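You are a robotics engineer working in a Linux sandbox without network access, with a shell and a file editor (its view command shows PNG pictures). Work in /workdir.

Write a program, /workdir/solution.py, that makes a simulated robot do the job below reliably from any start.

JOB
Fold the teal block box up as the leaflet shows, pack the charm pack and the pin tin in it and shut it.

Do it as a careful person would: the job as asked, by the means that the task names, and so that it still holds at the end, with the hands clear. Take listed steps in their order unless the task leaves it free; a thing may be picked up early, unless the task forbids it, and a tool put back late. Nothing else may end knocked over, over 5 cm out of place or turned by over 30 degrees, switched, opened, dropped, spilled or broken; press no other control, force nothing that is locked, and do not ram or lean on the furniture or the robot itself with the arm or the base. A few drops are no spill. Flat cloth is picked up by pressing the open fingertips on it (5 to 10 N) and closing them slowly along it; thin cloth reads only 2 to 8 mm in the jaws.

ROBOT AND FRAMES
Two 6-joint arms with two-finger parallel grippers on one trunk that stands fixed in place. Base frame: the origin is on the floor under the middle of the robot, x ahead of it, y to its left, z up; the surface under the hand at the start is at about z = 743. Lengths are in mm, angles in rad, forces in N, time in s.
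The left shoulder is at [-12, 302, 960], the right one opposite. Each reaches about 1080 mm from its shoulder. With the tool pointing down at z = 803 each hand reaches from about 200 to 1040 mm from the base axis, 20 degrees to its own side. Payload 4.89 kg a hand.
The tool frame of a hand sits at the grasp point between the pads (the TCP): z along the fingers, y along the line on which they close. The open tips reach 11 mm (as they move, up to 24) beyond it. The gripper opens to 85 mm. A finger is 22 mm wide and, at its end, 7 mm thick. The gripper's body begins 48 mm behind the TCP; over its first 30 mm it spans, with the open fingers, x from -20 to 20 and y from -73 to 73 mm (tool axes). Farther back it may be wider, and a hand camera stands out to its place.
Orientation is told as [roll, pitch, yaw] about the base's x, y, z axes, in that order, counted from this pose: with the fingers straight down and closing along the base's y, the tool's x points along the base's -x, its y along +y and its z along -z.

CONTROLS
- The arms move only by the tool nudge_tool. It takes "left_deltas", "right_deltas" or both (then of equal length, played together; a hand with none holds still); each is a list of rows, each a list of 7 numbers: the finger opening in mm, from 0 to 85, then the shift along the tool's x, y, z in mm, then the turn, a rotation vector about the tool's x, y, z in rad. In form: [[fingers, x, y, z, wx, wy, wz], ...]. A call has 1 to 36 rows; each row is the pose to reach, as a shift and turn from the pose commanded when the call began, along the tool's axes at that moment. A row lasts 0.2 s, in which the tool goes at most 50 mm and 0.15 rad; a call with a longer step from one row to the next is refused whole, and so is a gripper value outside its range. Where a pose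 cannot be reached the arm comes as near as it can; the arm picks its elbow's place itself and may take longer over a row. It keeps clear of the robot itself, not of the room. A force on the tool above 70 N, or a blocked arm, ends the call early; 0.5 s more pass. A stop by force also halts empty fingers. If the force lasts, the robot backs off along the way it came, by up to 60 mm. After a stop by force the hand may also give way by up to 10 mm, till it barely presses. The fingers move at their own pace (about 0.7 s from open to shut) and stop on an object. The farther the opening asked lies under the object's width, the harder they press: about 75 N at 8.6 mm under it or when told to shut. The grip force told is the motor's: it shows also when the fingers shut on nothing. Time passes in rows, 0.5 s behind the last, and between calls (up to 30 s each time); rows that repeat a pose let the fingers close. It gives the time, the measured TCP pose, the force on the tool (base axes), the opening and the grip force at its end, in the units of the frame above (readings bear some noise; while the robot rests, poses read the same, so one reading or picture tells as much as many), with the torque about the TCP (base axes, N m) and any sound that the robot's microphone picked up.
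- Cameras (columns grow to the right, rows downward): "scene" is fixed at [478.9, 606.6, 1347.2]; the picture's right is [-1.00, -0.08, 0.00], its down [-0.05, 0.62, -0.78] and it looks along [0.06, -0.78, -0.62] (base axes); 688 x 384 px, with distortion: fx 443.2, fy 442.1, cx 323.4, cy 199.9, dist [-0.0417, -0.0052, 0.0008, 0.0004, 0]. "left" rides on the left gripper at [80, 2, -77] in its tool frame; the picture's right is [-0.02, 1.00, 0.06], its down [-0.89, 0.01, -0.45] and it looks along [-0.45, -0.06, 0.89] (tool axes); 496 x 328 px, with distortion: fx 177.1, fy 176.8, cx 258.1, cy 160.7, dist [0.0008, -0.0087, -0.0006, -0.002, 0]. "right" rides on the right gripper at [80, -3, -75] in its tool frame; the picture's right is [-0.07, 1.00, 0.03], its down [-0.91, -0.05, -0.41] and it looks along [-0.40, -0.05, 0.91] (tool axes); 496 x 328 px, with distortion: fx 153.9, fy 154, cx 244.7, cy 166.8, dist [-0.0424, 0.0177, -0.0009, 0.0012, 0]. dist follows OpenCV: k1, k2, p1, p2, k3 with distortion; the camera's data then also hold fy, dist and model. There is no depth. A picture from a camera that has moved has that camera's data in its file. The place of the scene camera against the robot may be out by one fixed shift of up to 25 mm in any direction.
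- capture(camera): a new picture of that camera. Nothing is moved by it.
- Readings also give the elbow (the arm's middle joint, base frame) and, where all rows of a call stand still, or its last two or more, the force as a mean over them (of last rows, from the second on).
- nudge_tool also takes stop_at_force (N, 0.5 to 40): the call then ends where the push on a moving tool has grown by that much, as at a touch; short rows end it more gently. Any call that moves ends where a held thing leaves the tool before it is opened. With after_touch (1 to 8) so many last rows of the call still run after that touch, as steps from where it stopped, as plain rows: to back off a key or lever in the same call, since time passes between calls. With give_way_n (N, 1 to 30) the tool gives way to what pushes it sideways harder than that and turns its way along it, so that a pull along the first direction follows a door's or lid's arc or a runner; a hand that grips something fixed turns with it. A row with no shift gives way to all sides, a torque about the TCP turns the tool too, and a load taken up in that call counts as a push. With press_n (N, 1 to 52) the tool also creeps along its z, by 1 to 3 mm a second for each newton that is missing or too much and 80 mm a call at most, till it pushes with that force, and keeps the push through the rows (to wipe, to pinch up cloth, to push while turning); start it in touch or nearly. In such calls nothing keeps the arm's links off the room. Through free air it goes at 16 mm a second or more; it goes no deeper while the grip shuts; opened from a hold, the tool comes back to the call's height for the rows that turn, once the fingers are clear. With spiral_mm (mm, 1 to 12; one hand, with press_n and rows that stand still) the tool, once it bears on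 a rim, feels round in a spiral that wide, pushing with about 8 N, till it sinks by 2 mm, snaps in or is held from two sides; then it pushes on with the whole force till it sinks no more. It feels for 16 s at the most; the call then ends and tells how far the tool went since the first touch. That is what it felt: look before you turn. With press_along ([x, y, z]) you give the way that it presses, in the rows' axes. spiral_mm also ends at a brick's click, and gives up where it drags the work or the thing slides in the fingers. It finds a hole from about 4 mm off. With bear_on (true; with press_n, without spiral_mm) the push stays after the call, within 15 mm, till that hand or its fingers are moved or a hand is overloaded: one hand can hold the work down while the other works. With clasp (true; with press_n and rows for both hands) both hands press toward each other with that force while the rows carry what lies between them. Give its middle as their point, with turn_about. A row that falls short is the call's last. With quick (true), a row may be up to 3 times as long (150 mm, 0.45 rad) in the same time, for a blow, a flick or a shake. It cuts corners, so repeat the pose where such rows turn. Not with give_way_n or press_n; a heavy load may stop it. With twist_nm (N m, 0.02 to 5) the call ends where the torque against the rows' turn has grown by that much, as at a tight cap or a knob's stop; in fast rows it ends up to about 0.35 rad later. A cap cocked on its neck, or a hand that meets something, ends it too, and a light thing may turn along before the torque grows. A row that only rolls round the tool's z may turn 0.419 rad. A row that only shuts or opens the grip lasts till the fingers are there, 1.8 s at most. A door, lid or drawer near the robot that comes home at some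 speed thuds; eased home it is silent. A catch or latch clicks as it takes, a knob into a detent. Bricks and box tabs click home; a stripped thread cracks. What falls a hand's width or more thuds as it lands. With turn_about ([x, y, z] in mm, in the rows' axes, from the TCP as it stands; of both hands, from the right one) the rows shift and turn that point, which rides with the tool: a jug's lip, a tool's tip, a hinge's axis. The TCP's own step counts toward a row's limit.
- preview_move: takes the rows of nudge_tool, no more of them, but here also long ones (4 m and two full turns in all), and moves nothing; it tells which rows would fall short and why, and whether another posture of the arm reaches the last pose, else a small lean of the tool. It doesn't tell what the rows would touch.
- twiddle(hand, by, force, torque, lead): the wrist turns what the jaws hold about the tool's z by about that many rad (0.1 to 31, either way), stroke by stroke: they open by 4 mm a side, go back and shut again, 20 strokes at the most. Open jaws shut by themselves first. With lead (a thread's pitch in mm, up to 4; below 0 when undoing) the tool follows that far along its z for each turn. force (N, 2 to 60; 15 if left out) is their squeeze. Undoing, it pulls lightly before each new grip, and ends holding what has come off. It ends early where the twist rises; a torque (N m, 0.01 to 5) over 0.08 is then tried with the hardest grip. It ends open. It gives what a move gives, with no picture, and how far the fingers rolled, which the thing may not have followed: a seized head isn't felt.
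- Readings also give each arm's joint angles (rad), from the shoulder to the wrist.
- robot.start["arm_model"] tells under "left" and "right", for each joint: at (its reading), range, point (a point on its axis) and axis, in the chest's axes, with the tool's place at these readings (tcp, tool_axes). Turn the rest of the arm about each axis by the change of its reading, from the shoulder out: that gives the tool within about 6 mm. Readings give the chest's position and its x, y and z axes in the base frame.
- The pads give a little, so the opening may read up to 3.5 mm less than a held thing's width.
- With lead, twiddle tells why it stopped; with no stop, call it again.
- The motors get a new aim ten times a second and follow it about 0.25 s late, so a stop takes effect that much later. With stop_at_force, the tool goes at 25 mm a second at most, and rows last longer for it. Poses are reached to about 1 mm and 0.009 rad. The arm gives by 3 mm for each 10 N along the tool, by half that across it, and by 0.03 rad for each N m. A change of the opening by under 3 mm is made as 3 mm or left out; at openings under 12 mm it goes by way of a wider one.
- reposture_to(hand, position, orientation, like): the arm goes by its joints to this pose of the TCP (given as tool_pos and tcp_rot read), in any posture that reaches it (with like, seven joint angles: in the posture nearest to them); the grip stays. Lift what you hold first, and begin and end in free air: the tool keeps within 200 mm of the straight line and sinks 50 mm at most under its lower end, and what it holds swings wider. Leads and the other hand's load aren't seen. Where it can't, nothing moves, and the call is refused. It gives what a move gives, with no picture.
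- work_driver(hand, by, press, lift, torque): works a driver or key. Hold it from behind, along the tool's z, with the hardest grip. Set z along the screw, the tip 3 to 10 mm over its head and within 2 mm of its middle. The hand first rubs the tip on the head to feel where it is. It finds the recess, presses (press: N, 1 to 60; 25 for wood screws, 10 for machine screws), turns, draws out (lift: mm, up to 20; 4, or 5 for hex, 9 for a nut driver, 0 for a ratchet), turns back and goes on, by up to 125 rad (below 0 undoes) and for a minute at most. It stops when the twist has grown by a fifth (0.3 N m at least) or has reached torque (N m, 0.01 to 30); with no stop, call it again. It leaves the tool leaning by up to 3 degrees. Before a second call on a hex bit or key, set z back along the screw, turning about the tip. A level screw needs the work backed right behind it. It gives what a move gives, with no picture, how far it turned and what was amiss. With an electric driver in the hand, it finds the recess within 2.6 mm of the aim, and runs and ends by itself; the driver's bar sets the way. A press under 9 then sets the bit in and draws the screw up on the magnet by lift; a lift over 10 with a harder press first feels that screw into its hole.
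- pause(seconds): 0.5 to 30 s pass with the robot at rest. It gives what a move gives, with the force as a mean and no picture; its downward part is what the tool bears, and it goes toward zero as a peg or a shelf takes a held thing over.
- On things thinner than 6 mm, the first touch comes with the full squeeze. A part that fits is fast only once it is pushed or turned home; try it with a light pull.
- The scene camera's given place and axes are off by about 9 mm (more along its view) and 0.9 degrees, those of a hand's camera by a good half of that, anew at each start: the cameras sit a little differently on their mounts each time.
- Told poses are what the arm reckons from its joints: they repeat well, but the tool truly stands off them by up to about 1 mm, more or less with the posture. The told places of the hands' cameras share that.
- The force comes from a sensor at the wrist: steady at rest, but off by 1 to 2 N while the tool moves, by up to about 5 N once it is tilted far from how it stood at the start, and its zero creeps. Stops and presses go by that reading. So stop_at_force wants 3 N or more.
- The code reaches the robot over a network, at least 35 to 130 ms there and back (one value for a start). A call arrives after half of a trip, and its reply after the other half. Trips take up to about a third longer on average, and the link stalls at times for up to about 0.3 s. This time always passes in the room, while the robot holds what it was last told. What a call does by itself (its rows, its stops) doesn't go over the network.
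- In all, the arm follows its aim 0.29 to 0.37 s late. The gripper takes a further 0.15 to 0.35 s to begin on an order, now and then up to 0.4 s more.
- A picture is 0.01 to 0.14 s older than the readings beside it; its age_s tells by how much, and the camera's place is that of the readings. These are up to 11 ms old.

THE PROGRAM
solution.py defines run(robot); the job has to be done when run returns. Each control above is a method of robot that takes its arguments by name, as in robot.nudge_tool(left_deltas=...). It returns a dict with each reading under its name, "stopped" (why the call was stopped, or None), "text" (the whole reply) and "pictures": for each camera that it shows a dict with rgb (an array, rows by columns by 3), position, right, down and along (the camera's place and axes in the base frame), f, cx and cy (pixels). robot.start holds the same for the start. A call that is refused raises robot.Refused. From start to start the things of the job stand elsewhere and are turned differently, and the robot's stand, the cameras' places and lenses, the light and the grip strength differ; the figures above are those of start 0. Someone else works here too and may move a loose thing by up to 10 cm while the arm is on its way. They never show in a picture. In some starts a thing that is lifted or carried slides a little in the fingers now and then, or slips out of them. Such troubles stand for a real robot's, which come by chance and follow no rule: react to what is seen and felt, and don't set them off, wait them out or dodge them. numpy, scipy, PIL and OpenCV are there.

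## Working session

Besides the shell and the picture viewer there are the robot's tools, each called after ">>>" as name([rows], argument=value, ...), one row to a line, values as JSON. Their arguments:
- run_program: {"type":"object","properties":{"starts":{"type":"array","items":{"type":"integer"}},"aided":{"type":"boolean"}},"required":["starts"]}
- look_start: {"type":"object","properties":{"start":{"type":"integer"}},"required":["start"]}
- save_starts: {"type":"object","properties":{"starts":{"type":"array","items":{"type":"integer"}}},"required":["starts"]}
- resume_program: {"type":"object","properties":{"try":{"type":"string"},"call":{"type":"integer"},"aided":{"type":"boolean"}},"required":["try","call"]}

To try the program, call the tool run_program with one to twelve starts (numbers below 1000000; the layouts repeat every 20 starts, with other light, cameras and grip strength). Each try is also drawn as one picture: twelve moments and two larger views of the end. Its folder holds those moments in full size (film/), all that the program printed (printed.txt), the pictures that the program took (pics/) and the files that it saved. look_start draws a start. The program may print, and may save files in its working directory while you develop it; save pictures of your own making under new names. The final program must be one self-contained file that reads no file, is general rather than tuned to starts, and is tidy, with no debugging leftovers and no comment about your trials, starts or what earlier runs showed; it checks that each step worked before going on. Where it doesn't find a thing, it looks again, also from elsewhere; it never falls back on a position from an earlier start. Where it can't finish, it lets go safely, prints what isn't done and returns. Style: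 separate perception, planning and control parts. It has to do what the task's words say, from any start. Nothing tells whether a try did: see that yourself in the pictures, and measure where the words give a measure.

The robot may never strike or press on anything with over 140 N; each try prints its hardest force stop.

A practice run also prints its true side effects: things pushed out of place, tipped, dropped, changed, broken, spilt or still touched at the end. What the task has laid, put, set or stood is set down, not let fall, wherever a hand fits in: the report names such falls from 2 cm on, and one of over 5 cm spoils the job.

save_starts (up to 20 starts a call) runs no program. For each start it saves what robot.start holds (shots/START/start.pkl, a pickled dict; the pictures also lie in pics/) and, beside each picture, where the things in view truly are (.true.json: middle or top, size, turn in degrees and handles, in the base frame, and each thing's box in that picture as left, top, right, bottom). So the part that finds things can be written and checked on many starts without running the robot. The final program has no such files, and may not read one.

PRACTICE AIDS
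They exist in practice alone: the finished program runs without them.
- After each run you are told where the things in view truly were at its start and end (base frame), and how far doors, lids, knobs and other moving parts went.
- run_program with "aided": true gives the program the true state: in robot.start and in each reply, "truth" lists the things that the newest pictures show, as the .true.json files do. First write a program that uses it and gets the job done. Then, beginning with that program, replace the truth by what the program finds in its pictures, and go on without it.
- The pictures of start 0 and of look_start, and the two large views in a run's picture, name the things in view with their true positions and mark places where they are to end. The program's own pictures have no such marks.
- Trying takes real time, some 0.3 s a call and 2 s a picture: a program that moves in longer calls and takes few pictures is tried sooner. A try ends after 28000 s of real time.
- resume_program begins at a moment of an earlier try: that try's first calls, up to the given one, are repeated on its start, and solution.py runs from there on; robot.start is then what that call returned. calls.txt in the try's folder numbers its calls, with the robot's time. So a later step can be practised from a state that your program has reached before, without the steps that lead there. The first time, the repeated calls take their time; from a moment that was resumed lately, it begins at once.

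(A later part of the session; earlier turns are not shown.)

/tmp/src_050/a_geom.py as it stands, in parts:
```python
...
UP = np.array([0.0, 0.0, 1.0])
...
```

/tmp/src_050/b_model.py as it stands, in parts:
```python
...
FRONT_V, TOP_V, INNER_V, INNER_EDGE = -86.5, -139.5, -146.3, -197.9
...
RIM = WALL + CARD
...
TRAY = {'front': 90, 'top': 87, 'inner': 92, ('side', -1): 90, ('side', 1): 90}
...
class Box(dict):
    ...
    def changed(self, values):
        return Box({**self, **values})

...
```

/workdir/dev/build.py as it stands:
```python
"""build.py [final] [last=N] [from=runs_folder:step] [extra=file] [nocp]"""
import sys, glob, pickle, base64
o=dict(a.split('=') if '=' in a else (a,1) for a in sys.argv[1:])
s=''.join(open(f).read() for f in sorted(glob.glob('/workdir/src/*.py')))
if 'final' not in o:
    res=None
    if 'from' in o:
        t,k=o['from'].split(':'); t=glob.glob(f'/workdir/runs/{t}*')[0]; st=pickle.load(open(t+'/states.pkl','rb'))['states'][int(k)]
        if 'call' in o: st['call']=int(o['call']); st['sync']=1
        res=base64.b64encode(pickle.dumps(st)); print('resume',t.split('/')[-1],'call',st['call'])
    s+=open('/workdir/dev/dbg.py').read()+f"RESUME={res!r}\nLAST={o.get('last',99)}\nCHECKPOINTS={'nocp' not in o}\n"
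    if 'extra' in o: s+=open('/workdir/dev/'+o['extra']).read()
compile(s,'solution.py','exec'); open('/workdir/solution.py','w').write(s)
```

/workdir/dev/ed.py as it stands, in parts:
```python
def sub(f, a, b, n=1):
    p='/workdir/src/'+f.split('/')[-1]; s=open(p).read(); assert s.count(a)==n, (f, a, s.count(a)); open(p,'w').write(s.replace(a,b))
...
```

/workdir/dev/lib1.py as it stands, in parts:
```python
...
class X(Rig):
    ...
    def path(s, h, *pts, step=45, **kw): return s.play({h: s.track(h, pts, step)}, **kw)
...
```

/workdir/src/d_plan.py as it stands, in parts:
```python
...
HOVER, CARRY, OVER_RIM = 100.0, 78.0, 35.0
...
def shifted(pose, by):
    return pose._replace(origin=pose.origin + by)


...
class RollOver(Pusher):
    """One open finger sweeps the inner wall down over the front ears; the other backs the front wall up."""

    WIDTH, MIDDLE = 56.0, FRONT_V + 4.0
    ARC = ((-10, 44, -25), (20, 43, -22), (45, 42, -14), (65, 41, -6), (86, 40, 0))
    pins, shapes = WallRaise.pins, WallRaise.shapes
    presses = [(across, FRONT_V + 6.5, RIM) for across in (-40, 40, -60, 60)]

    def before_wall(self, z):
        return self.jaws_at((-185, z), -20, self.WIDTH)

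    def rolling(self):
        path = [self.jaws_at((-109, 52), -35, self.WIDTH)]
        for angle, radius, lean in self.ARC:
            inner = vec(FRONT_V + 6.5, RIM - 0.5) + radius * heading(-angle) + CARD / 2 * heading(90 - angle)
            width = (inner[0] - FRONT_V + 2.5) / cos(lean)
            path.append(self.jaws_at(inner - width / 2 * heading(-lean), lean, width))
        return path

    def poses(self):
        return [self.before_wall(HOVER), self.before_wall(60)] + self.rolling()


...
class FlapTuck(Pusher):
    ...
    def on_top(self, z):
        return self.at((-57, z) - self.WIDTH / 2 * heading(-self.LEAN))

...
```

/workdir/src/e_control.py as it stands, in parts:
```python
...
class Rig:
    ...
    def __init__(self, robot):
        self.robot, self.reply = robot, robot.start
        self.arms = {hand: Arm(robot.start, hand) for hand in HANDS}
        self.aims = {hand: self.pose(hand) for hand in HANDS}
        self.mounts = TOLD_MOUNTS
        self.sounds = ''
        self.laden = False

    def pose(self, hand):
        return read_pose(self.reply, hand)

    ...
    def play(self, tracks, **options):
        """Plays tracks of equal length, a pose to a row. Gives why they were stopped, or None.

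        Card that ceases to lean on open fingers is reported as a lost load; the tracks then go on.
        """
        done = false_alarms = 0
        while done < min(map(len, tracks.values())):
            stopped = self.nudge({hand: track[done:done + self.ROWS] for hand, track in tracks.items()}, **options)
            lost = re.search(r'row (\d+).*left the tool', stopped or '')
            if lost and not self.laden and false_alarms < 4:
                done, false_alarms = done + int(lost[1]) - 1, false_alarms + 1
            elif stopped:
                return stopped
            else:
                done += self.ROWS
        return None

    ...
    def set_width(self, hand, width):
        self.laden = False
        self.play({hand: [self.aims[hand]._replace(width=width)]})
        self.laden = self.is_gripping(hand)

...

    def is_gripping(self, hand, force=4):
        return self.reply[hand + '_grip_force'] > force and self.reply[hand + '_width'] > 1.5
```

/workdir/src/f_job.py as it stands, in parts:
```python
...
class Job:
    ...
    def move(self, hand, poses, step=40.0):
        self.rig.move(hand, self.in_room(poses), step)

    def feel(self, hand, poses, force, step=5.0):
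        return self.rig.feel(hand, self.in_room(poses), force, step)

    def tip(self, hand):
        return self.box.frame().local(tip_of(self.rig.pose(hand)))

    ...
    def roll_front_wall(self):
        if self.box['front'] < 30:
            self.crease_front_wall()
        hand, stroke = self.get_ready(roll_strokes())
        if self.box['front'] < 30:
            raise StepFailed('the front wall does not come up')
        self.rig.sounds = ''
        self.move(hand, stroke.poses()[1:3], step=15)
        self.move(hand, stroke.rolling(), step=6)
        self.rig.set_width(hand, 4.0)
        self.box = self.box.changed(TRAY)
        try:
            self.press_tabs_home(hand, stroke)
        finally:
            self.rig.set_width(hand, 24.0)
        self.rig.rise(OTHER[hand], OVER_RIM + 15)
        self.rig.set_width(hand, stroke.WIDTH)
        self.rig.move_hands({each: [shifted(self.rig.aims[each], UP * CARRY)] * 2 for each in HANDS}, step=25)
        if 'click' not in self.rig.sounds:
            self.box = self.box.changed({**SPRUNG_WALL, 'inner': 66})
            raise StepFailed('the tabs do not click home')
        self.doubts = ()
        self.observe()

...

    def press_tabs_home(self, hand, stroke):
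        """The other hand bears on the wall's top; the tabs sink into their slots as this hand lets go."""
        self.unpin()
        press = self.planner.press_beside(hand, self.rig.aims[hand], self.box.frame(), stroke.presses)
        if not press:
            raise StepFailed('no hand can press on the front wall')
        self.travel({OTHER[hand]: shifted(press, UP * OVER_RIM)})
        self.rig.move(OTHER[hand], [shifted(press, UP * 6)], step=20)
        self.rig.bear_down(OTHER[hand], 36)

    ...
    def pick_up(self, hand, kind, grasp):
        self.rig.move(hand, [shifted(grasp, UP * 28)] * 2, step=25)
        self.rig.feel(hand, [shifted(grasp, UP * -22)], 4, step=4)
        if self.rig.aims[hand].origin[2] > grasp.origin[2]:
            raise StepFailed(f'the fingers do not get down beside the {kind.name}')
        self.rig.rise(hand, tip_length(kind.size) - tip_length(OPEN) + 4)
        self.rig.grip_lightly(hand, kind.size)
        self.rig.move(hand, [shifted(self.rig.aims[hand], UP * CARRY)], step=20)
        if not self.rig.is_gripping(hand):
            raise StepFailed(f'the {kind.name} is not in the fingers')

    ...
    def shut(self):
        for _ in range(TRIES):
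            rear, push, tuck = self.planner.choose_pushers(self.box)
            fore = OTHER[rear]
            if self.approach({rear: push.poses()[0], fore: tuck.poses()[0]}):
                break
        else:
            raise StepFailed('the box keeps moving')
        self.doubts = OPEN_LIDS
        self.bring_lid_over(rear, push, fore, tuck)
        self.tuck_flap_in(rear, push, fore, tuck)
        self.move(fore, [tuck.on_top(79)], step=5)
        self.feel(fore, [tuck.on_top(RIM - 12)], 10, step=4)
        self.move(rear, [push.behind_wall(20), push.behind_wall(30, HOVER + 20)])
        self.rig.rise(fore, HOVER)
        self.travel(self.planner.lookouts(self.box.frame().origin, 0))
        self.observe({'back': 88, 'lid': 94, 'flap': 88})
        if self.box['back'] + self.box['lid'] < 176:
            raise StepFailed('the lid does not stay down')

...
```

>>> resume_program(try="054_start213", call=340, aided=true)

```text
start 213: the program ran to its end; ended at 550 s after 14 calls; force stops 0; side effects: kit back is still touched; kit lid is still touched; picture: runs/056_start213/film.png
truly, at the start (base frame, mm): teal block box middle [735.0, 121.0, 754.0], turned 32.0 degrees; charm pack middle [946.0, -62.0, 762.0], turned 9.0 degrees; teal block box inside top [734.0, 123.0, 756.0], turned 32.0 degrees; pin tin middle [1020.0, -8.0, 765.0], turned -93.0 degrees; teal block box lid middle [619.0, 309.0, 754.0], turned to 0.0 degrees (shut 90.0, open 0.0); teal block box left lid wing middle [534.0, 261.0, 754.0], turned to 0.0 degrees (shut 90.0, open 0.0); teal block box lid flap middle [564.0, 397.0, 754.0], turned to 0.0 degrees (shut 90.0, open 0.0); teal block box back wall middle [675.0, 218.0, 754.0], turned to -0.0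 degrees (shut 90.0, open 0.0); teal block box right lid wing middle [700.0, 364.0, 754.0], turned to 0.0 degrees (shut 90.0, open 0.0); teal block box left back ear middle [584.0, 160.0, 754.0], turned to 0.0 degrees (shut 90.0, open 0.0); teal block box left front ear middle [703.0, -31.0, 754.0], turned to -0.0 degrees (shut 90.0, open 0.0); teal block box right back ear middle [768.0, 274.0, 754.0], turned to 0.0 degrees (shut 90.0, open 0.0); purple-edged project board middle [728.0, 178.0, 748.0], turned -53.0 degrees; teal block box left side middle [643.0, 64.0, 754.0], turned to -0.0 degrees (shut 90.0, open 0.0); teal block box right side middle [827.0, 178.0, 754.0], turned to -0.0 degrees (shut 90.0, open 0.0); teal block box front wall middle [795.0, 25.0, 754.0], turned to -0.0 degrees (shut 90.0, open 0.0)
truly, at the end (base frame, mm): teal block box middle [736.0, 115.0, 754.0], turned 29.0 degrees; charm pack middle [721.0, 145.0, 765.0], turned 131.0 degrees; teal block box inside top [735.0, 117.0, 756.0], turned 29.0 degrees; teal block box wall top middle [776.0, 42.0, 807.0], turned to 93.3 degrees (shut 90.0, open 0.0); teal block box front wall middle [778.0, 39.0, 781.0], turned to 89.5 degrees (shut 90.0, open 0.0); teal block box inner wall middle [774.0, 45.0, 781.0], turned to 86.0 degrees (shut 90.0, open 0.0); teal block box lid flap middle [772.0, 49.0, 779.0], turned to 86.0 degrees (shut 90.0, open 0.0); teal block box back wall middle [694.0, 192.0, 781.0], turned to 88.4 degrees (shut 90.0, open 0.0); teal block box left front ear middle [730.0, 17.0, 781.0], turned to 89.6 degrees (shut 90.0, open 0.0); teal block box right front ear middle [822.0, 67.0, 781.0], turned to 89.6 degrees (shut 90.0, open 0.0); teal block box right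 back ear middle [742.0, 213.0, 781.0], turned to 89.5 degrees (shut 90.0, open 0.0); teal block box left back ear middle [650.0, 163.0, 781.0], turned to 89.5 degrees (shut 90.0, open 0.0); purple-edged project board middle [729.0, 179.0, 748.0], turned -53.0 degrees; teal block box lid middle [733.0, 121.0, 804.0], turned to 93.9 degrees (shut 90.0, open 0.0); teal block box left lid wing middle [669.0, 83.0, 783.0], turned to 96.9 degrees (shut 90.0, open 0.0); teal block box left side middle [664.0, 76.0, 781.0], turned to 89.9 degrees (shut 90.0, open 0.0)
truly, parts that move: teal block box lid turns from 90 (shut) to 0 (open) degrees: 0 at the start, -1.7 to 93.9 on the way, 93.9 at the end; teal block box left lid wing turns from 90 (shut) to 0 (open) degrees: 0 at the start, 0 to 172 on the way, 96.9 at the end; teal block box lid flap turns from 90 (shut) to 0 (open) degrees: 0 at the start, 0 to 108 on the way, 86 at the end; teal block box back wall turns from 90 (shut) to 0 (open) degrees: -0 at the start, -1.3 to 90.5 on the way, 88.4 at the end; teal block box right lid wing turns from 90 (shut) to 0 (open) degrees: 0 at the start, 0 to 172 on the way, 97 at the end; teal block box left back ear turns from 90 (shut) to 0 (open) degrees: 0 at the start, -78.8 to 166.8 on the way, 89.5 at the end; teal block box left front ear turns from 90 (shut) to 0 (open) degrees: -0 at the start, -78.8 to 167 on the way, 89.6 at the end; teal block box right back ear turns from 90 (shut) to 0 (open) degrees: 0 at the start, -78.9 to 166.3 on the way, 89.5 at the end
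start 826.3 w 42.2 g 0.5 [0.2, 0.4, 0.5] [-1.1, 0.5, 0.6] {'bw': 86.8, 'l': 83.2, 'lf': 92.3, 'llw': 97.1}  
dn 823.6 w 42.2 g 0.2 [0.6, -0.9, 1.1] [-1.2, 0.8, 0.4] {'bw': 86.9, 'l': 84.2, 'lf': 92.1, 'llw': 97.0}  
dn 820.6 w 42.2 g 0.2 [0.7, -0.5, 0.9] [-0.8, 0.6, 0.4] {'bw': 87.0, 'l': 85.3, 'lf': 91.8, 'llw': 97.0}  
dn 817.8 w 42.2 g 0.1 [1.0, 0.3, 2.6] [-1.1, 0.4, 0.7] {'bw': 87.1, 'l': 86.3, 'lf': 91.4, 'llw': 96.9}  
dn 816.8 w 42.9 g 1.1 [1.0, -1.8, 6.0] [-1.1, 0.4, 0.4] {'bw': 87.2, 'l': 86.9, 'lf': 91.1, 'llw': 96.9}  
dn 814.3 w 43.2 g 1.5 [1.2, -2.1, 6.2] [-1.3, 0.8, 0.5] {'bw': 87.3, 'l': 88.1, 'lf': 91.0, 'llw': 96.9}  
dn 810.5 w 43.9 g 1.3 [1.8, -2.5, 5.1] [-0.9, 0.7, 0.6] {'bw': 87.4, 'l': 89.8, 'lf': 89.8, 'llw': 96.9}  
dn 807.1 w 44.6 g 1.1 [2.5, -1.7, 5.1] [-1.2, 0.5, 0.5] {'bw': 87.5, 'l': 91.1, 'lf': 88.6, 'llw': 96.9}  
dn 804.7 w 44.9 g 2.0 [3.1, -3.1, 5.3] [-1.5, 1.7, 0.5] {'bw': 88.2, 'l': 91.6, 'lf': 88.4, 'llw': 96.9}  
dn 801.0 w 44.9 g 1.7 [2.1, -2.8, 3.3] [-2.4, 2.5, 0.5] {'bw': 90.0, 'l': 91.2, 'lf': 89.1, 'llw': 96.9, 'rlw': 97.0}  
dn 796.5 w 42.2 g 0.0 [1.0, -0.5, 1.5] [-1.6, 1.1, 0.8] {'bw': 89.0, 'l': 93.4, 'lf': 86.6, 'llw': 96.9}  
dn 796.1 w 42.9 g 1.4 [0.2, -1.2, 5.4] [-1.4, 1.1, 0.8] {'bw': 88.8, 'l': 93.5, 'lf': 86.4, 'llw': 96.9}  
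dn 795.7 w 43.2 g 3.0 [-2.2, -3.3, 11.6] [-1.5, 2.8, 0.7] {'bw': 88.4, 'l': 93.9, 'lf': 86.0, 'llw': 96.9}
```

```bash
cd /workdir && cat > /tmp/e.py <<'E'
import sys; sys.path.insert(0,'dev')
from ed import *
D='src/d_plan.py'; F='src/f_job.py'; C='src/e_control.py'
sub(C,'''        Card that ceases to lean on open fingers is reported as a lost load; the tracks then go on.
''','''        A lost load is also reported where card ceases to lean on open fingers, or where a grip slackens
        for a moment; the tracks then go on.
''')
sub(C,"            if lost and not self.laden and false_alarms < 4:","            if lost and false_alarms < 4 and all(map(self.is_held_open, self.laden & set(tracks))):")
sub(C,"        self.sounds = ''\n        self.laden = False\n","        self.sounds = ''\n        self.laden = set()\n")
sub(C,'''        self.laden = False
        self.play({hand: [self.aims[hand]._replace(width=width)]})
        self.laden = self.is_gripping(hand)
''','''        self.laden.discard(hand)
        self.play({hand: [self.aims[hand]._replace(width=width)]})
        if self.is_gripping(hand):
            self.play({hand: [self.aims[hand]] * 4})    # the grip force settles only while rows are played
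        if self.is_gripping(hand):
            self.laden.add(hand)
''')
sub(C,'''    def is_gripping(self, hand, force=4):''','''    def is_held_open(self, hand):
        return self.pose(hand).width > self.aims[hand].width + 1

    def is_gripping(self, hand, force=4):''')
sub(F,'''        self.rig.move(hand, [shifted(self.rig.aims[hand], UP * CARRY)], step=20)
        if not self.rig.is_gripping(hand):
''','''        self.rig.move(hand, [shifted(self.rig.aims[hand], UP * height) for height in (3, 7, 13, 23, CARRY)], step=20)
        if not self.rig.is_held_open(hand):
''')
sub(F,'''        self.rig.set_width(hand, 4.0)
        self.box = self.box.changed(TRAY)
''','''        self.pinch_walls(hand)
        self.box = self.box.changed(TRAY)
''')
sub(F,'''    def press_tabs_home(self, hand, stroke):''','''    def pinch_walls(self, hand):
        """Squeezes the inner wall against the front wall, lifting it where its tabs drag on the bottom."""
        self.rig.set_width(hand, 4.0)
        for _ in range(6):
            if self.rig.pose(hand).width < 11:
                break
            self.rig.move(hand, [shifted(self.rig.aims[hand], UP * 2)] * 3)

    def press_tabs_home(self, hand, stroke):''')
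sub(F,"        self.feel(fore, [tuck.on_top(RIM - 12)], 10, step=4)\n","        self.feel(fore, [tuck.on_top(RIM - 12)], 22, step=4)\n        is_down = self.tip(fore)[2] < RIM - 4\n")
sub(F,"        if self.box['back'] + self.box['lid'] < 176:","        if not is_down or self.box['back'] + self.box['lid'] < 170:")
sub(D,"    WIDTH, MIDDLE = 56.0, FRONT_V + 4.0\n","    WIDTH = 56.0\n")
E
python3 /tmp/e.py; grep -n "MIDDLE" src/*.py; python3 - <<'E'
exec(open('/workdir/dev/env.py').read()); print(RIM)
E
cp -r src /tmp/src_057; python3 dev/build.py from=054_start209:7 last=7
```

```text
56.099999999999994
resume 054_start209 call 131
```

```bash
cd /workdir && python3 dev/build.py
```

```text
(no output)
```

>>> run_program(starts=[203,207,209,219,211,214,215,217], aided=true)

```text
start 203: the program ran to its end; ended at 543 s after 359 calls; force stops 0; side effects: none; picture: runs/057_start203/film.png
truly, at the start (base frame, mm): teal block box middle [669.0, 243.0, 752.0], turned 38.0 degrees; charm pack middle [778.0, -13.0, 760.0], turned -152.0 degrees; teal block box inside top [668.0, 244.0, 754.0], turned 38.0 degrees; pin tin middle [986.0, 73.0, 763.0], turned 17.0 degrees; teal block box back wall middle [600.0, 332.0, 752.0], turned to -0.0 degrees (shut 90.0, open 0.0); teal block box left back ear middle [515.0, 265.0, 752.0], turned to 0.0 degrees (shut 90.0, open 0.0); teal block box lid middle [533.0, 417.0, 752.0], turned to 0.0 degrees (shut 90.0, open 0.0); teal block box left lid wing middle [454.0, 360.0, 752.0], turned to 0.0 degrees (shut 90.0, open 0.0); teal block box right back ear middle [685.0, 398.0, 752.0], turned to 0.0 degrees (shut 90.0, open 0.0); teal block box right lid wing middle [608.0, 480.0, 752.0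], turned to 0.0 degrees (shut 90.0, open 0.0); teal block box left side middle [584.0, 176.0, 752.0], turned to -0.0 degrees (shut 90.0, open 0.0); teal block box lid flap middle [470.0, 499.0, 752.0], turned to 0.0 degrees (shut 90.0, open 0.0); purple-edged project board middle [713.0, 241.0, 746.0], turned -53.0 degrees; teal block box right side middle [755.0, 309.0, 752.0], turned to -0.0 degrees (shut 90.0, open 0.0); teal block box left front ear middle [654.0, 88.0, 752.0], turned to -0.0 degrees (shut 90.0, open 0.0); teal block box front wall middle [739.0, 153.0, 752.0], turned to -0.0 degrees (shut 90.0, open 0.0)
truly, at the end (base frame, mm): teal block box middle [668.0, 241.0, 752.0], turned 37.0 degrees; teal block box inside top [667.0, 242.0, 754.0], turned 37.0 degrees; teal block box wall top middle [718.0, 174.0, 805.0], turned to 93.1 degrees (shut 90.0, open 0.0); teal block box back wall middle [615.0, 311.0, 779.0], turned to 87.7 degrees (shut 90.0, open 0.0); teal block box front wall middle [720.0, 171.0, 779.0], turned to 89.5 degrees (shut 90.0, open 0.0); teal block box left back ear middle [576.0, 276.0, 779.0], turned to 89.5 degrees (shut 90.0, open 0.0); teal block box inner wall middle [716.0, 177.0, 779.0], turned to 86.1 degrees (shut 90.0, open 0.0); teal block box left front ear middle [676.0, 143.0, 779.0], turned to 89.6 degrees (shut 90.0, open 0.0); teal block box lid flap middle [713.0, 181.0, 780.0], turned to 86.2 degrees (shut 90.0, open 0.0); teal block box lid middle [663.0, 246.0, 804.0], turned to 93.5 degrees (shut 90.0, open 0.0); teal block box left lid wing middle [606.0, 199.0, 783.0], turned to 96.5 degrees (shut 90.0, open 0.0); teal block box left side middle [602.0, 192.0, 779.0], turned to 89.7 degrees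 (shut 90.0, open 0.0); purple-edged project board middle [713.0, 241.0, 746.0], turned -53.0 degrees; teal block box right side middle [733.0, 290.0, 779.0], turned to 89.7 degrees (shut 90.0, open 0.0); block box leaflet middle [915.0, 510.0, 875.0], turned -57.0 degrees
truly, parts that move: teal block box back wall turns from 90 (shut) to 0 (open) degrees: -0 at the start, -0.4 to 90.5 on the way, 87.7 at the end; teal block box left back ear turns from 90 (shut) to 0 (open) degrees: 0 at the start, -78.8 to 167.1 on the way, 89.5 at the end; teal block box lid turns from 90 (shut) to 0 (open) degrees: 0 at the start, -1.4 to 93.5 on the way, 93.5 at the end; teal block box left lid wing turns from 90 (shut) to 0 (open) degrees: 0 at the start, 0 to 172 on the way, 96.5 at the end; teal block box right back ear turns from 90 (shut) to 0 (open) degrees: 0 at the start, -78.9 to 167.6 on the way, 90 at the end; teal block box right lid wing turns from 90 (shut) to 0 (open) degrees: 0 at the start, 0 to 172 on the way, 96.6 at the end; teal block box left side turns from 90 (shut) to 0 (open) degrees: -0 at the start, -0 to 162 on the way, 89.7 at the end; teal block box lid flap turns from 90 (shut) to 0 (open) degrees: 0 at the start, 0 to 109.2 on the way, 86.2 at the end
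ALL DONE
t=543 calls=359 real=781

start 207: the program ran to its end; ended at 583 s after 380 calls; force stops 0; side effects: none; picture: runs/057_start207/film.png
truly, at the start (base frame, mm): teal block box middle [703.0, 215.0, 745.0], turned 55.0 degrees; charm pack middle [824.0, -142.0, 754.0], turned -31.0 degrees; teal block box inside top [702.0, 216.0, 746.0], turned 55.0 degrees; pin tin middle [969.0, 2.0, 756.0], turned 8.0 degrees; teal block box right back ear middle [672.0, 368.0, 745.0], turned to 0.0 degrees (shut 90.0, open 0.0); teal block box right lid wing middle [574.0, 423.0, 745.0], turned to 0.0 degrees (shut 90.0, open 0.0); teal block box back wall middle [610.0, 279.0, 745.0], turned to -0.0 degrees (shut 90.0, open 0.0); teal block box right side middle [765.0, 304.0, 745.0], turned to -0.0 degrees (shut 90.0, open 0.0); teal block box lid middle [521.0, 341.0, 745.0], turned to 0.0 degrees (shut 90.0, open 0.0); purple-edged project board middle [700.0, 218.0, 739.0], turned -51.0 degrees; block box leaflet middle [970.0, 429.0, 867.0], turned -46.0 degrees; teal block box lid flap middle [437.0, 400.0, 745.0], turned to 0.0 degrees (shut 90.0, open 0.0); teal block box left back ear middle [549.0, 190.0, 745.0], turned to 0.0 degrees (shut 90.0, open 0.0); teal block box left lid wing middle [463.0, 263.0, 745.0], turned to 0.0 degrees (shut 90.0, open 0.0); teal block box right front ear middle [857.0, 239.0, 745.0], turned to -0.0 degrees (shut 90.0, open 0.0); teal block box left side middle [641.0, 126.0, 745.0], turned to -0.0 degrees (shut 90.0, open 0.0)
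truly, at the end (base frame, mm): teal block box inside top [711.0, 218.0, 746.0], turned 55.0 degrees; teal block box wall top middle [780.0, 168.0, 798.0], turned to 93.1 degrees (shut 90.0, open 0.0); teal block box back wall middle [641.0, 267.0, 771.0], turned to 88.5 degrees (shut 90.0, open 0.0); teal block box front wall middle [783.0, 166.0, 771.0], turned to 89.5 degrees (shut 90.0, open 0.0); teal block box inner wall middle [777.0, 170.0, 771.0], turned to 86.1 degrees (shut 90.0, open 0.0); teal block box lid flap middle [774.0, 173.0, 769.0], turned to 86.1 degrees (shut 90.0, open 0.0); teal block box lid middle [707.0, 220.0, 794.0], turned to 93.8 degrees (shut 90.0, open 0.0); teal block box left side middle [665.0, 150.0, 771.0], turned to 89.9 degrees (shut 90.0, open 0.0); teal block box left lid wing middle [666.0, 158.0, 774.0], turned to 96.8 degrees (shut 90.0, open 0.0); teal block box right side middle [759.0, 283.0, 771.0], turned to 90.0 degrees (shut 90.0, open 0.0); purple-edged project board middle [703.0, 219.0, 739.0], turned -52.0 degrees; block box leaflet middle [970.0, 429.0, 867.0], turned -46.0 degrees
truly, parts that move: teal block box right back ear turns from 90 (shut) to 0 (open) degrees: 0 at the start, -78.9 to 167.5 on the way, 97.1 at the end; teal block box right lid wing turns from 90 (shut) to 0 (open) degrees: 0 at the start, 0 to 172 on the way, 96.9 at the end; teal block box back wall turns from 90 (shut) to 0 (open) degrees: -0 at the start, -0.7 to 90.7 on the way, 88.5 at the end; teal block box right side turns from 90 (shut) to 0 (open) degrees: -0 at the start, -0 to 161.9 on the way, 90 at the end; teal block box lid turns from 90 (shut) to 0 (open) degrees: 0 at the start, -1.6 to 93.8 on the way, 93.8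 at the end; teal block box lid flap turns from 90 (shut) to 0 (open) degrees: 0 at the start, 0 to 108.4 on the way, 86.1 at the end; teal block box left back ear turns from 90 (shut) to 0 (open) degrees: 0 at the start, -78.9 to 167.3 on the way, 97 at the end; teal block box left lid wing turns from 90 (shut) to 0 (open) degrees: 0 at the start, 0 to 172 on the way, 96.8 at the end
step 12 failed: stopped in row 4 (left hand): the held thing left the tool; the commanded pose is now the measured o
ALL DONE
t=583 calls=380 real=854

start 209: the program ran to its end; ended at 562 s after 382 calls; force stops 0; side effects: none; picture: runs/057_start209/film.png
truly, at the start (base frame, mm): teal block box middle [453.0, -28.0, 744.0], turned 19.0 degrees; charm pack middle [459.0, -380.0, 753.0], turned 66.0 degrees; teal block box inside top [453.0, -27.0, 746.0], turned 19.0 degrees; pin tin middle [341.0, -381.0, 755.0], turned 85.0 degrees; teal block box right side middle [556.0, 6.0, 744.0], turned to -0.0 degrees (shut 90.0, open 0.0); teal block box right back ear middle [519.0, 113.0, 744.0], turned to 0.0 degrees (shut 90.0, open 0.0); purple-edged project board middle [455.0, -23.0, 738.0], turned -90.0 degrees; teal block box right front ear middle [592.0, -100.0, 744.0], turned to -0.0 degrees (shut 90.0, open 0.0); teal block box back wall middle [417.0, 79.0, 744.0], turned to -0.0 degrees (shut 90.0, open 0.0); block box leaflet middle [779.0, -117.0, 866.0], turned -95.0 degrees; teal block box front wall middle [489.0, -136.0, 744.0], turned to -0.0 degrees (shut 90.0, open 0.0); teal block box right lid wing middle [474.0, 216.0, 744.0], turned to 0.0 degrees (shut 90.0, open 0.0); teal block box wall top middle [499.0, -164.0, 744.0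], turned to -0.0 degrees (shut 90.0, open 0.0); teal block box lid middle [382.0, 181.0, 744.0], turned to -0.0 degrees (shut 90.0, open 0.0); teal block box left side middle [351.0, -63.0, 744.0], turned to -0.0 degrees (shut 90.0, open 0.0); teal block box inner wall middle [508.0, -192.0, 744.0], turned to -0.0 degrees (shut 90.0, open 0.0)
truly, at the end (base frame, mm): teal block box wall top middle [484.0, -110.0, 797.0], turned to 90.1 degrees (shut 90.0, open 0.0); teal block box back wall middle [430.0, 52.0, 771.0], turned to 89.1 degrees (shut 90.0, open 0.0); teal block box front wall middle [485.0, -113.0, 771.0], turned to 89.5 degrees (shut 90.0, open 0.0); teal block box inner wall middle [483.0, -106.0, 771.0], turned to 89.1 degrees (shut 90.0, open 0.0); teal block box lid flap middle [482.0, -103.0, 769.0], turned to 86.8 degrees (shut 90.0, open 0.0); teal block box lid middle [456.0, -25.0, 794.0], turned to 93.2 degrees (shut 90.0, open 0.0); teal block box left side middle [380.0, -57.0, 771.0], turned to 89.6 degrees (shut 90.0, open 0.0); teal block box left lid wing middle [386.0, -51.0, 773.0], turned to 96.8 degrees (shut 90.0, open 0.0); teal block box right side middle [535.0, -5.0, 771.0], turned to 89.5 degrees (shut 90.0, open 0.0); purple-edged project board middle [457.0, -23.0, 738.0], turned -90.0 degrees; block box leaflet middle [779.0, -117.0, 866.0], turned -95.0 degrees
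truly, parts that move: teal block box right side turns from 90 (shut) to 0 (open) degrees: -0 at the start, -0 to 161.9 on the way, 89.5 at the end; teal block box right back ear turns from 90 (shut) to 0 (open) degrees: 0 at the start, -78.9 to 167.7 on the way, 89.5 at the end; teal block box right front ear turns from 90 (shut) to 0 (open) degrees: -0 at the start, -78.9 to 168.2 on the way, 89.6 at the end; teal block box back wall turns from 90 (shut) to 0 (open) degrees: -0 at the start, -1.1 to 90.5 on the way, 89.1 at the end; teal block box front wall turns from 90 (shut) to 0 (open) degrees: -0 at the start, -0 to 90.5 on the way, 89.5 at the end; teal block box right lid wing turns from 90 (shut) to 0 (open) degrees: 0 at the start, 0 to 172 on the way, 97 at the end; teal block box wall top turns from 90 (shut) to 0 (open) degrees: -0 at the start, -0 to 90.5 on the way, 90.1 at the end; teal block box lid turns from 90 (shut) to 0 (open) degrees: -0 at the start, -1.7 to 93.2 on the way, 93.2 at the end
step 13 failed: stopped in row 7 (right hand): the held thing left the tool; the commanded pose is now the measured 
ALL DONE
t=562 calls=382 real=804

start 219: the program ran to its end; ended at 521 s after 358 calls; force stops 0; side effects: none; picture: runs/057_start219/film.png
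truly, at the start (base frame, mm): teal block box middle [723.0, 76.0, 749.0], turned -3.0 degrees; charm pack middle [799.0, -296.0, 757.0], turned 170.0 degrees; teal block box inside top [724.0, 78.0, 751.0], turned -3.0 degrees; pin tin middle [763.0, -180.0, 760.0], turned 139.0 degrees; teal block box left back ear middle [621.0, 194.0, 749.0], turned to 0.0 degrees (shut 90.0, open 0.0); teal block box back wall middle [729.0, 190.0, 749.0], turned to -0.0 degrees (shut 90.0, open 0.0); teal block box left lid wing middle [637.0, 306.0, 749.0], turned to 0.0 degrees (shut 90.0, open 0.0); teal block box lid middle [735.0, 297.0, 749.0], turned to 0.0 degrees (shut 90.0, open 0.0); teal block box left side middle [615.0, 82.0, 749.0], turned to -0.0 degrees (shut 90.0, open 0.0); purple-edged project board middle [720.0, 81.0, 743.0], turned -84.0 degrees; teal block box inner wall middle [715.0, -96.0, 749.0], turned to 0.0 degrees (shut 90.0, open 0.0); teal block box right back ear middle [837.0, 183.0, 749.0], turned to 0.0 degrees (shut 90.0, open 0.0); teal block box right lid wing middle [832.0, 296.0, 749.0], turned to 0.0 degrees (shut 90.0, open 0.0); teal block box left front ear middle [610.0, -31.0, 749.0], turned to -0.0 degrees (shut 90.0, open 0.0); teal block box lid flap middle [740.0, 401.0, 749.0], turned to 0.0 degrees (shut 90.0, open 0.0); teal block box wall top middle [716.0, -67.0, 749.0], turned to -0.0 degrees (shut 90.0, open 0.0)
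truly, at the end (base frame, mm): teal block box middle [739.0, 67.0, 749.0], turned -10.0 degrees; teal block box wall top middle [725.0, -15.0, 803.0], turned to 86.5 degrees (shut 90.0, open 0.0); teal block box left back ear middle [702.0, 158.0, 776.0], turned to 89.7 degrees (shut 90.0, open 0.0); teal block box front wall middle [725.0, -19.0, 776.0], turned to 89.5 degrees (shut 90.0, open 0.0); teal block box inner wall middle [726.0, -12.0, 777.0], turned to 92.7 degrees (shut 90.0, open 0.0); teal block box back wall middle [754.0, 153.0, 776.0], turned to 87.8 degrees (shut 90.0, open 0.0); teal block box lid flap middle [726.0, -7.0, 774.0], turned to 85.3 degrees (shut 90.0, open 0.0); teal block box lid middle [740.0, 74.0, 799.0], turned to 94.5 degrees (shut 90.0, open 0.0); teal block box left lid wing middle [666.0, 84.0, 779.0], turned to 95.6 degrees (shut 90.0, open 0.0); teal block box left side middle [659.0, 81.0, 776.0], turned to 89.7 degrees (shut 90.0, open 0.0); teal block box right side middle [820.0, 53.0, 776.0], turned to 89.7 degrees (shut 90.0, open 0.0); purple-edged project board middle [723.0, 82.0, 743.0], turned -84.0 degrees; block box leaflet middle [1095.0, 14.0, 872.0], turned -85.0 degrees
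truly, parts that move: teal block box left back ear turns from 90 (shut) to 0 (open) degrees: 0 at the start, -78.9 to 170 on the way, 89.7 at the end; teal block box back wall turns from 90 (shut) to 0 (open) degrees: -0 at the start, -0.8 to 90.5 on the way, 87.8 at the end; teal block box left lid wing turns from 90 (shut) to 0 (open) degrees: 0 at the start, 0 to 172 on the way, 95.6 at the end; teal block box lid turns from 90 (shut) to 0 (open) degrees: 0 at the start, -1.7 to 94.6 on the way, 94.5 at the end; teal block box left side turns from 90 (shut) to 0 (open) degrees: -0 at the start, -0 to 162.1 on the way, 89.7 at the end; teal block box inner wall turns from 90 (shut) to 0 (open) degrees: 0 at the start, 0 to 109.8 on the way, 92.7 at the end; teal block box right back ear turns from 90 (shut) to 0 (open) degrees: 0 at the start, -78.9 to 168.4 on the way, 89.7 at the end; teal block box right lid wing turns from 90 (shut) to 0 (open) degrees: 0 at the start, 0 to 172 on the way, 95.7 at the end
ALL DONE
t=520 calls=358 real=731

start 211: the program ran to its end; ended at 567 s after 357 calls; force stops 0; side effects: none; picture: runs/057_start211/film.png
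truly, at the start (base frame, mm): teal block box middle [507.0, 154.0, 746.0], turned -3.0 degrees; charm pack middle [487.0, -188.0, 755.0], turned 178.0 degrees; teal block box inside top [507.0, 156.0, 747.0], turned -3.0 degrees; pin tin middle [685.0, -144.0, 755.0], turned 133.0 degrees; teal block box back wall middle [513.0, 267.0, 746.0], turned to -0.0 degrees (shut 90.0, open 0.0); teal block box right back ear middle [621.0, 261.0, 746.0], turned to 0.0 degrees (shut 90.0, open 0.0); block box leaflet middle [788.0, 259.0, 868.0], turned -79.0 degrees; teal block box right side middle [615.0, 149.0, 746.0], turned to -0.0 degrees (shut 90.0, open 0.0); purple-edged project board middle [508.0, 158.0, 740.0], turned -74.0 degrees; teal block box lid middle [519.0, 375.0, 746.0], turned to 0.0 degrees (shut 90.0, open 0.0); teal block box right lid wing middle [617.0, 374.0, 746.0], turned to 0.0 degrees (shut 90.0, open 0.0); teal block box left back ear middle [405.0, 272.0, 746.0], turned to 0.0 degrees (shut 90.0, open 0.0); teal block box left side middle [399.0, 160.0, 746.0], turned to -0.0 degrees (shut 90.0, open 0.0); teal block box left lid wing middle [422.0, 384.0, 746.0], turned to 0.0 degrees (shut 90.0, open 0.0); teal block box front wall middle [501.0, 41.0, 746.0], turned to -0.0 degrees (shut 90.0, open 0.0); teal block box right front ear middle [609.0, 36.0, 746.0], turned to -0.0 degrees (shut 90.0, open 0.0)
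truly, at the end (base frame, mm): teal block box wall top middle [503.0, 64.0, 799.0], turned to 92.8 degrees (shut 90.0, open 0.0); teal block box left back ear middle [460.0, 233.0, 773.0], turned to 89.5 degrees (shut 90.0, open 0.0); teal block box front wall middle [503.0, 60.0, 773.0], turned to 89.5 degrees (shut 90.0, open 0.0); teal block box inner wall middle [503.0, 67.0, 772.0], turned to 86.4 degrees (shut 90.0, open 0.0); teal block box lid flap middle [503.0, 72.0, 770.0], turned to 85.3 degrees (shut 90.0, open 0.0); teal block box back wall middle [512.0, 234.0, 773.0], turned to 87.8 degrees (shut 90.0, open 0.0); teal block box lid middle [508.0, 154.0, 796.0], turned to 94.5 degrees (shut 90.0, open 0.0); teal block box left lid wing middle [433.0, 155.0, 775.0], turned to 96.6 degrees (shut 90.0, open 0.0); teal block box left side middle [426.0, 151.0, 773.0], turned to 89.8 degrees (shut 90.0, open 0.0); teal block box right side middle [589.0, 143.0, 773.0], turned to 89.7 degrees (shut 90.0, open 0.0); purple-edged project board middle [510.0, 158.0, 740.0], turned -74.0 degrees; block box leaflet middle [790.0, 259.0, 868.0], turned -79.0 degrees
truly, parts that move: teal block box back wall turns from 90 (shut) to 0 (open) degrees: -0 at the start, -1.2 to 90.7 on the way, 87.8 at the end; teal block box right back ear turns from 90 (shut) to 0 (open) degrees: 0 at the start, -78.9 to 167 on the way, 89.8 at the end; teal block box right side turns from 90 (shut) to 0 (open) degrees: -0 at the start, -0 to 161.7 on the way, 89.7 at the end; teal block box lid turns from 90 (shut) to 0 (open) degrees: 0 at the start, -1.6 to 94.6 on the way, 94.5 at the end; teal block box right lid wing turns from 90 (shut) to 0 (open) degrees: 0 at the start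, 0 to 172 on the way, 96.7 at the end; teal block box left back ear turns from 90 (shut) to 0 (open) degrees: 0 at the start, -78.8 to 167.4 on the way, 89.5 at the end; teal block box left side turns from 90 (shut) to 0 (open) degrees: -0 at the start, -0 to 162.1 on the way, 89.8 at the end; teal block box left lid wing turns from 90 (shut) to 0 (open) degrees: 0 at the start, 0 to 172 on the way, 96.6 at the end
ALL DONE
t=567 calls=357 real=814

start 214: the program ran to its end; ended at 536 s after 363 calls; force stops 0; side effects: none; picture: runs/057_start214/film.png
truly, at the start (base frame, mm): teal block box middle [426.0, -60.0, 759.0], turned 1.0 degrees; charm pack middle [429.0, -353.0, 769.0], turned 68.0 degrees; teal block box inside top [426.0, -58.0, 761.0], turned 1.0 degrees; pin tin middle [521.0, -287.0, 770.0], turned -135.0 degrees; teal block box right back ear middle [531.0, 55.0, 759.0], turned to 0.0 degrees (shut 90.0, open 0.0); block box leaflet middle [823.0, -93.0, 882.0], turned -86.0 degrees; teal block box right side middle [534.0, -57.0, 759.0], turned to -0.0 degrees (shut 90.0, open 0.0); teal block box inner wall middle [430.0, -232.0, 759.0], turned to 0.0 degrees (shut 90.0, open 0.0); teal block box wall top middle [429.0, -203.0, 759.0], turned to -0.0 degrees (shut 90.0, open 0.0); purple-edged project board middle [489.0, -42.0, 753.0], turned -86.0 degrees; teal block box right lid wing middle [518.0, 167.0, 759.0], turned to 0.0 degrees (shut 90.0, open 0.0); teal block box front wall middle [428.0, -173.0, 759.0], turned to -0.0 degrees (shut 90.0, open 0.0); teal block box back wall middle [423.0, 54.0, 759.0], turned to -0.0 degrees (shut 90.0, open 0.0); teal block box left front ear middle [320.0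, -175.0, 759.0], turned to -0.0 degrees (shut 90.0, open 0.0); teal block box right front ear middle [536.0, -170.0, 759.0], turned to -0.0 degrees (shut 90.0, open 0.0); teal block box lid middle [421.0, 162.0, 759.0], turned to 0.0 degrees (shut 90.0, open 0.0)
truly, at the end (base frame, mm): teal block box middle [423.0, -67.0, 759.0], turned 1.0 degrees; teal block box wall top middle [425.0, -150.0, 812.0], turned to 92.4 degrees (shut 90.0, open 0.0); teal block box front wall middle [425.0, -154.0, 786.0], turned to 89.5 degrees (shut 90.0, open 0.0); teal block box inner wall middle [424.0, -147.0, 786.0], turned to 86.8 degrees (shut 90.0, open 0.0); teal block box back wall middle [422.0, 21.0, 786.0], turned to 87.8 degrees (shut 90.0, open 0.0); teal block box left back ear middle [370.0, 16.0, 786.0], turned to 89.5 degrees (shut 90.0, open 0.0); teal block box lid flap middle [424.0, -142.0, 784.0], turned to 85.2 degrees (shut 90.0, open 0.0); teal block box lid middle [423.0, -60.0, 809.0], turned to 94.5 degrees (shut 90.0, open 0.0); teal block box left lid wing middle [348.0, -64.0, 789.0], turned to 96.0 degrees (shut 90.0, open 0.0); teal block box left side middle [342.0, -68.0, 786.0], turned to 89.7 degrees (shut 90.0, open 0.0); teal block box right side middle [505.0, -66.0, 786.0], turned to 89.7 degrees (shut 90.0, open 0.0); purple-edged project board middle [490.0, -42.0, 753.0], turned -86.0 degrees; block box leaflet middle [823.0, -93.0, 882.0], turned -86.0 degrees
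truly, parts that move: teal block box right back ear turns from 90 (shut) to 0 (open) degrees: 0 at the start, -78.9 to 167.9 on the way, 96.7 at the end; teal block box right side turns from 90 (shut) to 0 (open) degrees: -0 at the start, -0 to 161.9 on the way, 89.7 at the end; teal block box inner wall turns from 90 (shut) to 0 (open) degrees: 0 at the start, 0 to 110.5 on the way, 86.8 at the end; teal block box wall top turns from 90 (shut) to 0 (open) degrees: -0 at the start, -0 to 93.3 on the way, 92.4 at the end; teal block box right lid wing turns from 90 (shut) to 0 (open) degrees: 0 at the start, 0 to 172 on the way, 96 at the end; teal block box front wall turns from 90 (shut) to 0 (open) degrees: -0 at the start, -0 to 90.6 on the way, 89.5 at the end; teal block box back wall turns from 90 (shut) to 0 (open) degrees: -0 at the start, -0.2 to 90.6 on the way, 87.8 at the end; teal block box left front ear turns from 90 (shut) to 0 (open) degrees: -0 at the start, -78.8 to 167.7 on the way, 89.6 at the end
ALL DONE
t=536 calls=363 real=803

start 215: the program ran to its end; ended at 594 s after 410 calls; force stops 0; side effects: none; picture: runs/057_start215/film.png
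truly, at the start (base frame, mm): teal block box middle [511.0, 192.0, 743.0], turned 2.0 degrees; charm pack middle [510.0, -233.0, 751.0], turned 3.0 degrees; teal block box inside top [511.0, 194.0, 744.0], turned 2.0 degrees; pin tin middle [701.0, -90.0, 753.0], turned -110.0 degrees; teal block box inner wall middle [518.0, 20.0, 743.0], turned to 0.0 degrees (shut 90.0, open 0.0); teal block box wall top middle [516.0, 49.0, 743.0], turned to -0.0 degrees (shut 90.0, open 0.0); teal block box front wall middle [515.0, 79.0, 743.0], turned to -0.0 degrees (shut 90.0, open 0.0); teal block box right front ear middle [623.0, 84.0, 743.0], turned to -0.0 degrees (shut 90.0, open 0.0); teal block box right back ear middle [614.0, 309.0, 743.0], turned to 0.0 degrees (shut 90.0, open 0.0); teal block box left front ear middle [407.0, 75.0, 743.0], turned to -0.0 degrees (shut 90.0, open 0.0); purple-edged project board middle [556.0, 120.0, 737.0], turned -78.0 degrees; teal block box back wall middle [506.0, 305.0, 743.0], turned to -0.0 degrees (shut 90.0, open 0.0); teal block box right side middle [619.0, 197.0, 743.0], turned to -0.0 degrees (shut 90.0, open 0.0); teal block box right lid wing middle [599.0, 421.0, 743.0], turned to 0.0 degrees (shut 90.0, open 0.0); teal block box lid middle [502.0, 413.0, 743.0], turned to -0.0 degrees (shut 90.0, open 0.0); teal block box left back ear middle [398.0, 300.0, 743.0], turned to 0.0 degrees (shut 90.0, open 0.0)
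truly, at the end (base frame, mm): teal block box wall top middle [517.0, 98.0, 796.0], turned to 92.9 degrees (shut 90.0, open 0.0); teal block box front wall middle [517.0, 94.0, 770.0], turned to 89.5 degrees (shut 90.0, open 0.0); teal block box inner wall middle [517.0, 101.0, 769.0], turned to 86.3 degrees (shut 90.0, open 0.0); teal block box lid flap middle [517.0, 106.0, 767.0], turned to 85.2 degrees (shut 90.0, open 0.0); teal block box left back ear middle [459.0, 263.0, 770.0], turned to 89.5 degrees (shut 90.0, open 0.0); teal block box back wall middle [511.0, 269.0, 770.0], turned to 87.8 degrees (shut 90.0, open 0.0); teal block box lid middle [514.0, 188.0, 793.0], turned to 94.5 degrees (shut 90.0, open 0.0); purple-edged project board middle [558.0, 121.0, 737.0], turned -78.0 degrees; teal block box left lid wing middle [440.0, 183.0, 772.0], turned to 96.6 degrees (shut 90.0, open 0.0); teal block box left side middle [433.0, 178.0, 770.0], turned to 89.8 degrees (shut 90.0, open 0.0); teal block box right side middle [596.0, 184.0, 770.0], turned to 89.8 degrees (shut 90.0, open 0.0); block box leaflet middle [877.0, 111.0, 865.0], turned -84.0 degrees
truly, parts that move: teal block box inner wall turns from 90 (shut) to 0 (open) degrees: 0 at the start, 0 to 109 on the way, 86.3 at the end; teal block box wall top turns from 90 (shut) to 0 (open) degrees: -0 at the start, -0 to 94.9 on the way, 92.9 at the end; teal block box front wall turns from 90 (shut) to 0 (open) degrees: -0 at the start, -0 to 90.5 on the way, 89.5 at the end; teal block box right front ear turns from 90 (shut) to 0 (open) degrees: -0 at the start, -78.9 to 167.2 on the way, 89.6 at the end; teal block box right back ear turns from 90 (shut) to 0 (open) degrees: 0 at the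 start, -78.9 to 167.3 on the way, 89.5 at the end; teal block box left front ear turns from 90 (shut) to 0 (open) degrees: -0 at the start, -78.9 to 166.5 on the way, 89.6 at the end; teal block box back wall turns from 90 (shut) to 0 (open) degrees: -0 at the start, -1.1 to 90.5 on the way, 87.8 at the end; teal block box right side turns from 90 (shut) to 0 (open) degrees: -0 at the start, -0 to 162 on the way, 89.8 at the end
step 1 failed: the edge of the card does not come up
ALL DONE
t=594 calls=410 real=890

start 217: the program ran to its end; ended at 606 s after 393 calls; force stops 0; side effects: none; picture: runs/057_start217/film.png
truly, at the start (base frame, mm): teal block box middle [711.0, 67.0, 756.0], turned 11.0 degrees; charm pack middle [645.0, -234.0, 764.0], turned 23.0 degrees; teal block box inside top [711.0, 68.0, 758.0], turned 11.0 degrees; pin tin middle [887.0, -229.0, 767.0], turned 116.0 degrees; teal block box left back ear middle [584.0, 156.0, 756.0], turned to 0.0 degrees (shut 90.0, open 0.0); teal block box back wall middle [690.0, 178.0, 756.0], turned to -0.0 degrees (shut 90.0, open 0.0); teal block box left lid wing middle [572.0, 268.0, 756.0], turned to 0.0 degrees (shut 90.0, open 0.0); teal block box left side middle [605.0, 46.0, 756.0], turned to -0.0 degrees (shut 90.0, open 0.0); teal block box lid middle [669.0, 284.0, 756.0], turned to 0.0 degrees (shut 90.0, open 0.0); purple-edged project board middle [709.0, 66.0, 750.0], turned -78.0 degrees; teal block box right back ear middle [796.0, 198.0, 756.0], turned to 0.0 degrees (shut 90.0, open 0.0); teal block box left front ear middle [627.0, -65.0, 756.0], turned to -0.0 degrees (shut 90.0, open 0.0); teal block box right lid wing middle [764.0, 306.0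, 756.0], turned to 0.0 degrees (shut 90.0, open 0.0); teal block box lid flap middle [649.0, 385.0, 756.0], turned to 0.0 degrees (shut 90.0, open 0.0); teal block box right side middle [818.0, 88.0, 756.0], turned to -0.0 degrees (shut 90.0, open 0.0); teal block box front wall middle [733.0, -44.0, 756.0], turned to -0.0 degrees (shut 90.0, open 0.0)
truly, at the end (base frame, mm): teal block box middle [710.0, 62.0, 756.0], turned 10.0 degrees; teal block box wall top middle [724.0, -20.0, 809.0], turned to 93.2 degrees (shut 90.0, open 0.0); teal block box front wall middle [724.0, -24.0, 783.0], turned to 89.5 degrees (shut 90.0, open 0.0); teal block box back wall middle [695.0, 148.0, 783.0], turned to 87.8 degrees (shut 90.0, open 0.0); teal block box inner wall middle [723.0, -17.0, 783.0], turned to 86.0 degrees (shut 90.0, open 0.0); teal block box left back ear middle [644.0, 136.0, 783.0], turned to 89.5 degrees (shut 90.0, open 0.0); teal block box lid flap middle [722.0, -12.0, 780.0], turned to 85.2 degrees (shut 90.0, open 0.0); teal block box lid middle [709.0, 69.0, 806.0], turned to 94.5 degrees (shut 90.0, open 0.0); teal block box left lid wing middle [635.0, 54.0, 785.0], turned to 96.7 degrees (shut 90.0, open 0.0); teal block box left side middle [629.0, 48.0, 783.0], turned to 89.9 degrees (shut 90.0, open 0.0); teal block box right side middle [790.0, 75.0, 783.0], turned to 89.8 degrees (shut 90.0, open 0.0); purple-edged project board middle [712.0, 66.0, 750.0], turned -78.0 degrees; block box leaflet middle [1016.0, 104.0, 878.0], turned -81.0 degrees
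truly, parts that move: teal block box left back ear turns from 90 (shut) to 0 (open) degrees: 0 at the start, -78.9 to 167.7 on the way, 89.5 at the end; teal block box back wall turns from 90 (shut) to 0 (open) degrees: -0 at the start, -0.3 to 90.5 on the way, 87.8 at the end; teal block box left lid wing turns from 90 (shut) to 0 (open) degrees: 0 at the start, 0 to 172 on the way, 96.7 at the end; teal block box left side turns from 90 (shut) to 0 (open) degrees: -0 at the start, -0 to 162.1 on the way, 89.9 at the end; teal block box lid turns from 90 (shut) to 0 (open) degrees: 0 at the start, -1.7 to 94.6 on the way, 94.5 at the end; teal block box right back ear turns from 90 (shut) to 0 (open) degrees: 0 at the start, -78.9 to 167.8 on the way, 90 at the end; teal block box left front ear turns from 90 (shut) to 0 (open) degrees: -0 at the start, -78.9 to 170.2 on the way, 89.6 at the end; teal block box right lid wing turns from 90 (shut) to 0 (open) degrees: 0 at the start, 0 to 172 on the way, 96.9 at the end
step 5 failed: the ear still stands out
step 5 failed: the ear still stands out
ALL DONE
t=605 calls=393 real=884
```

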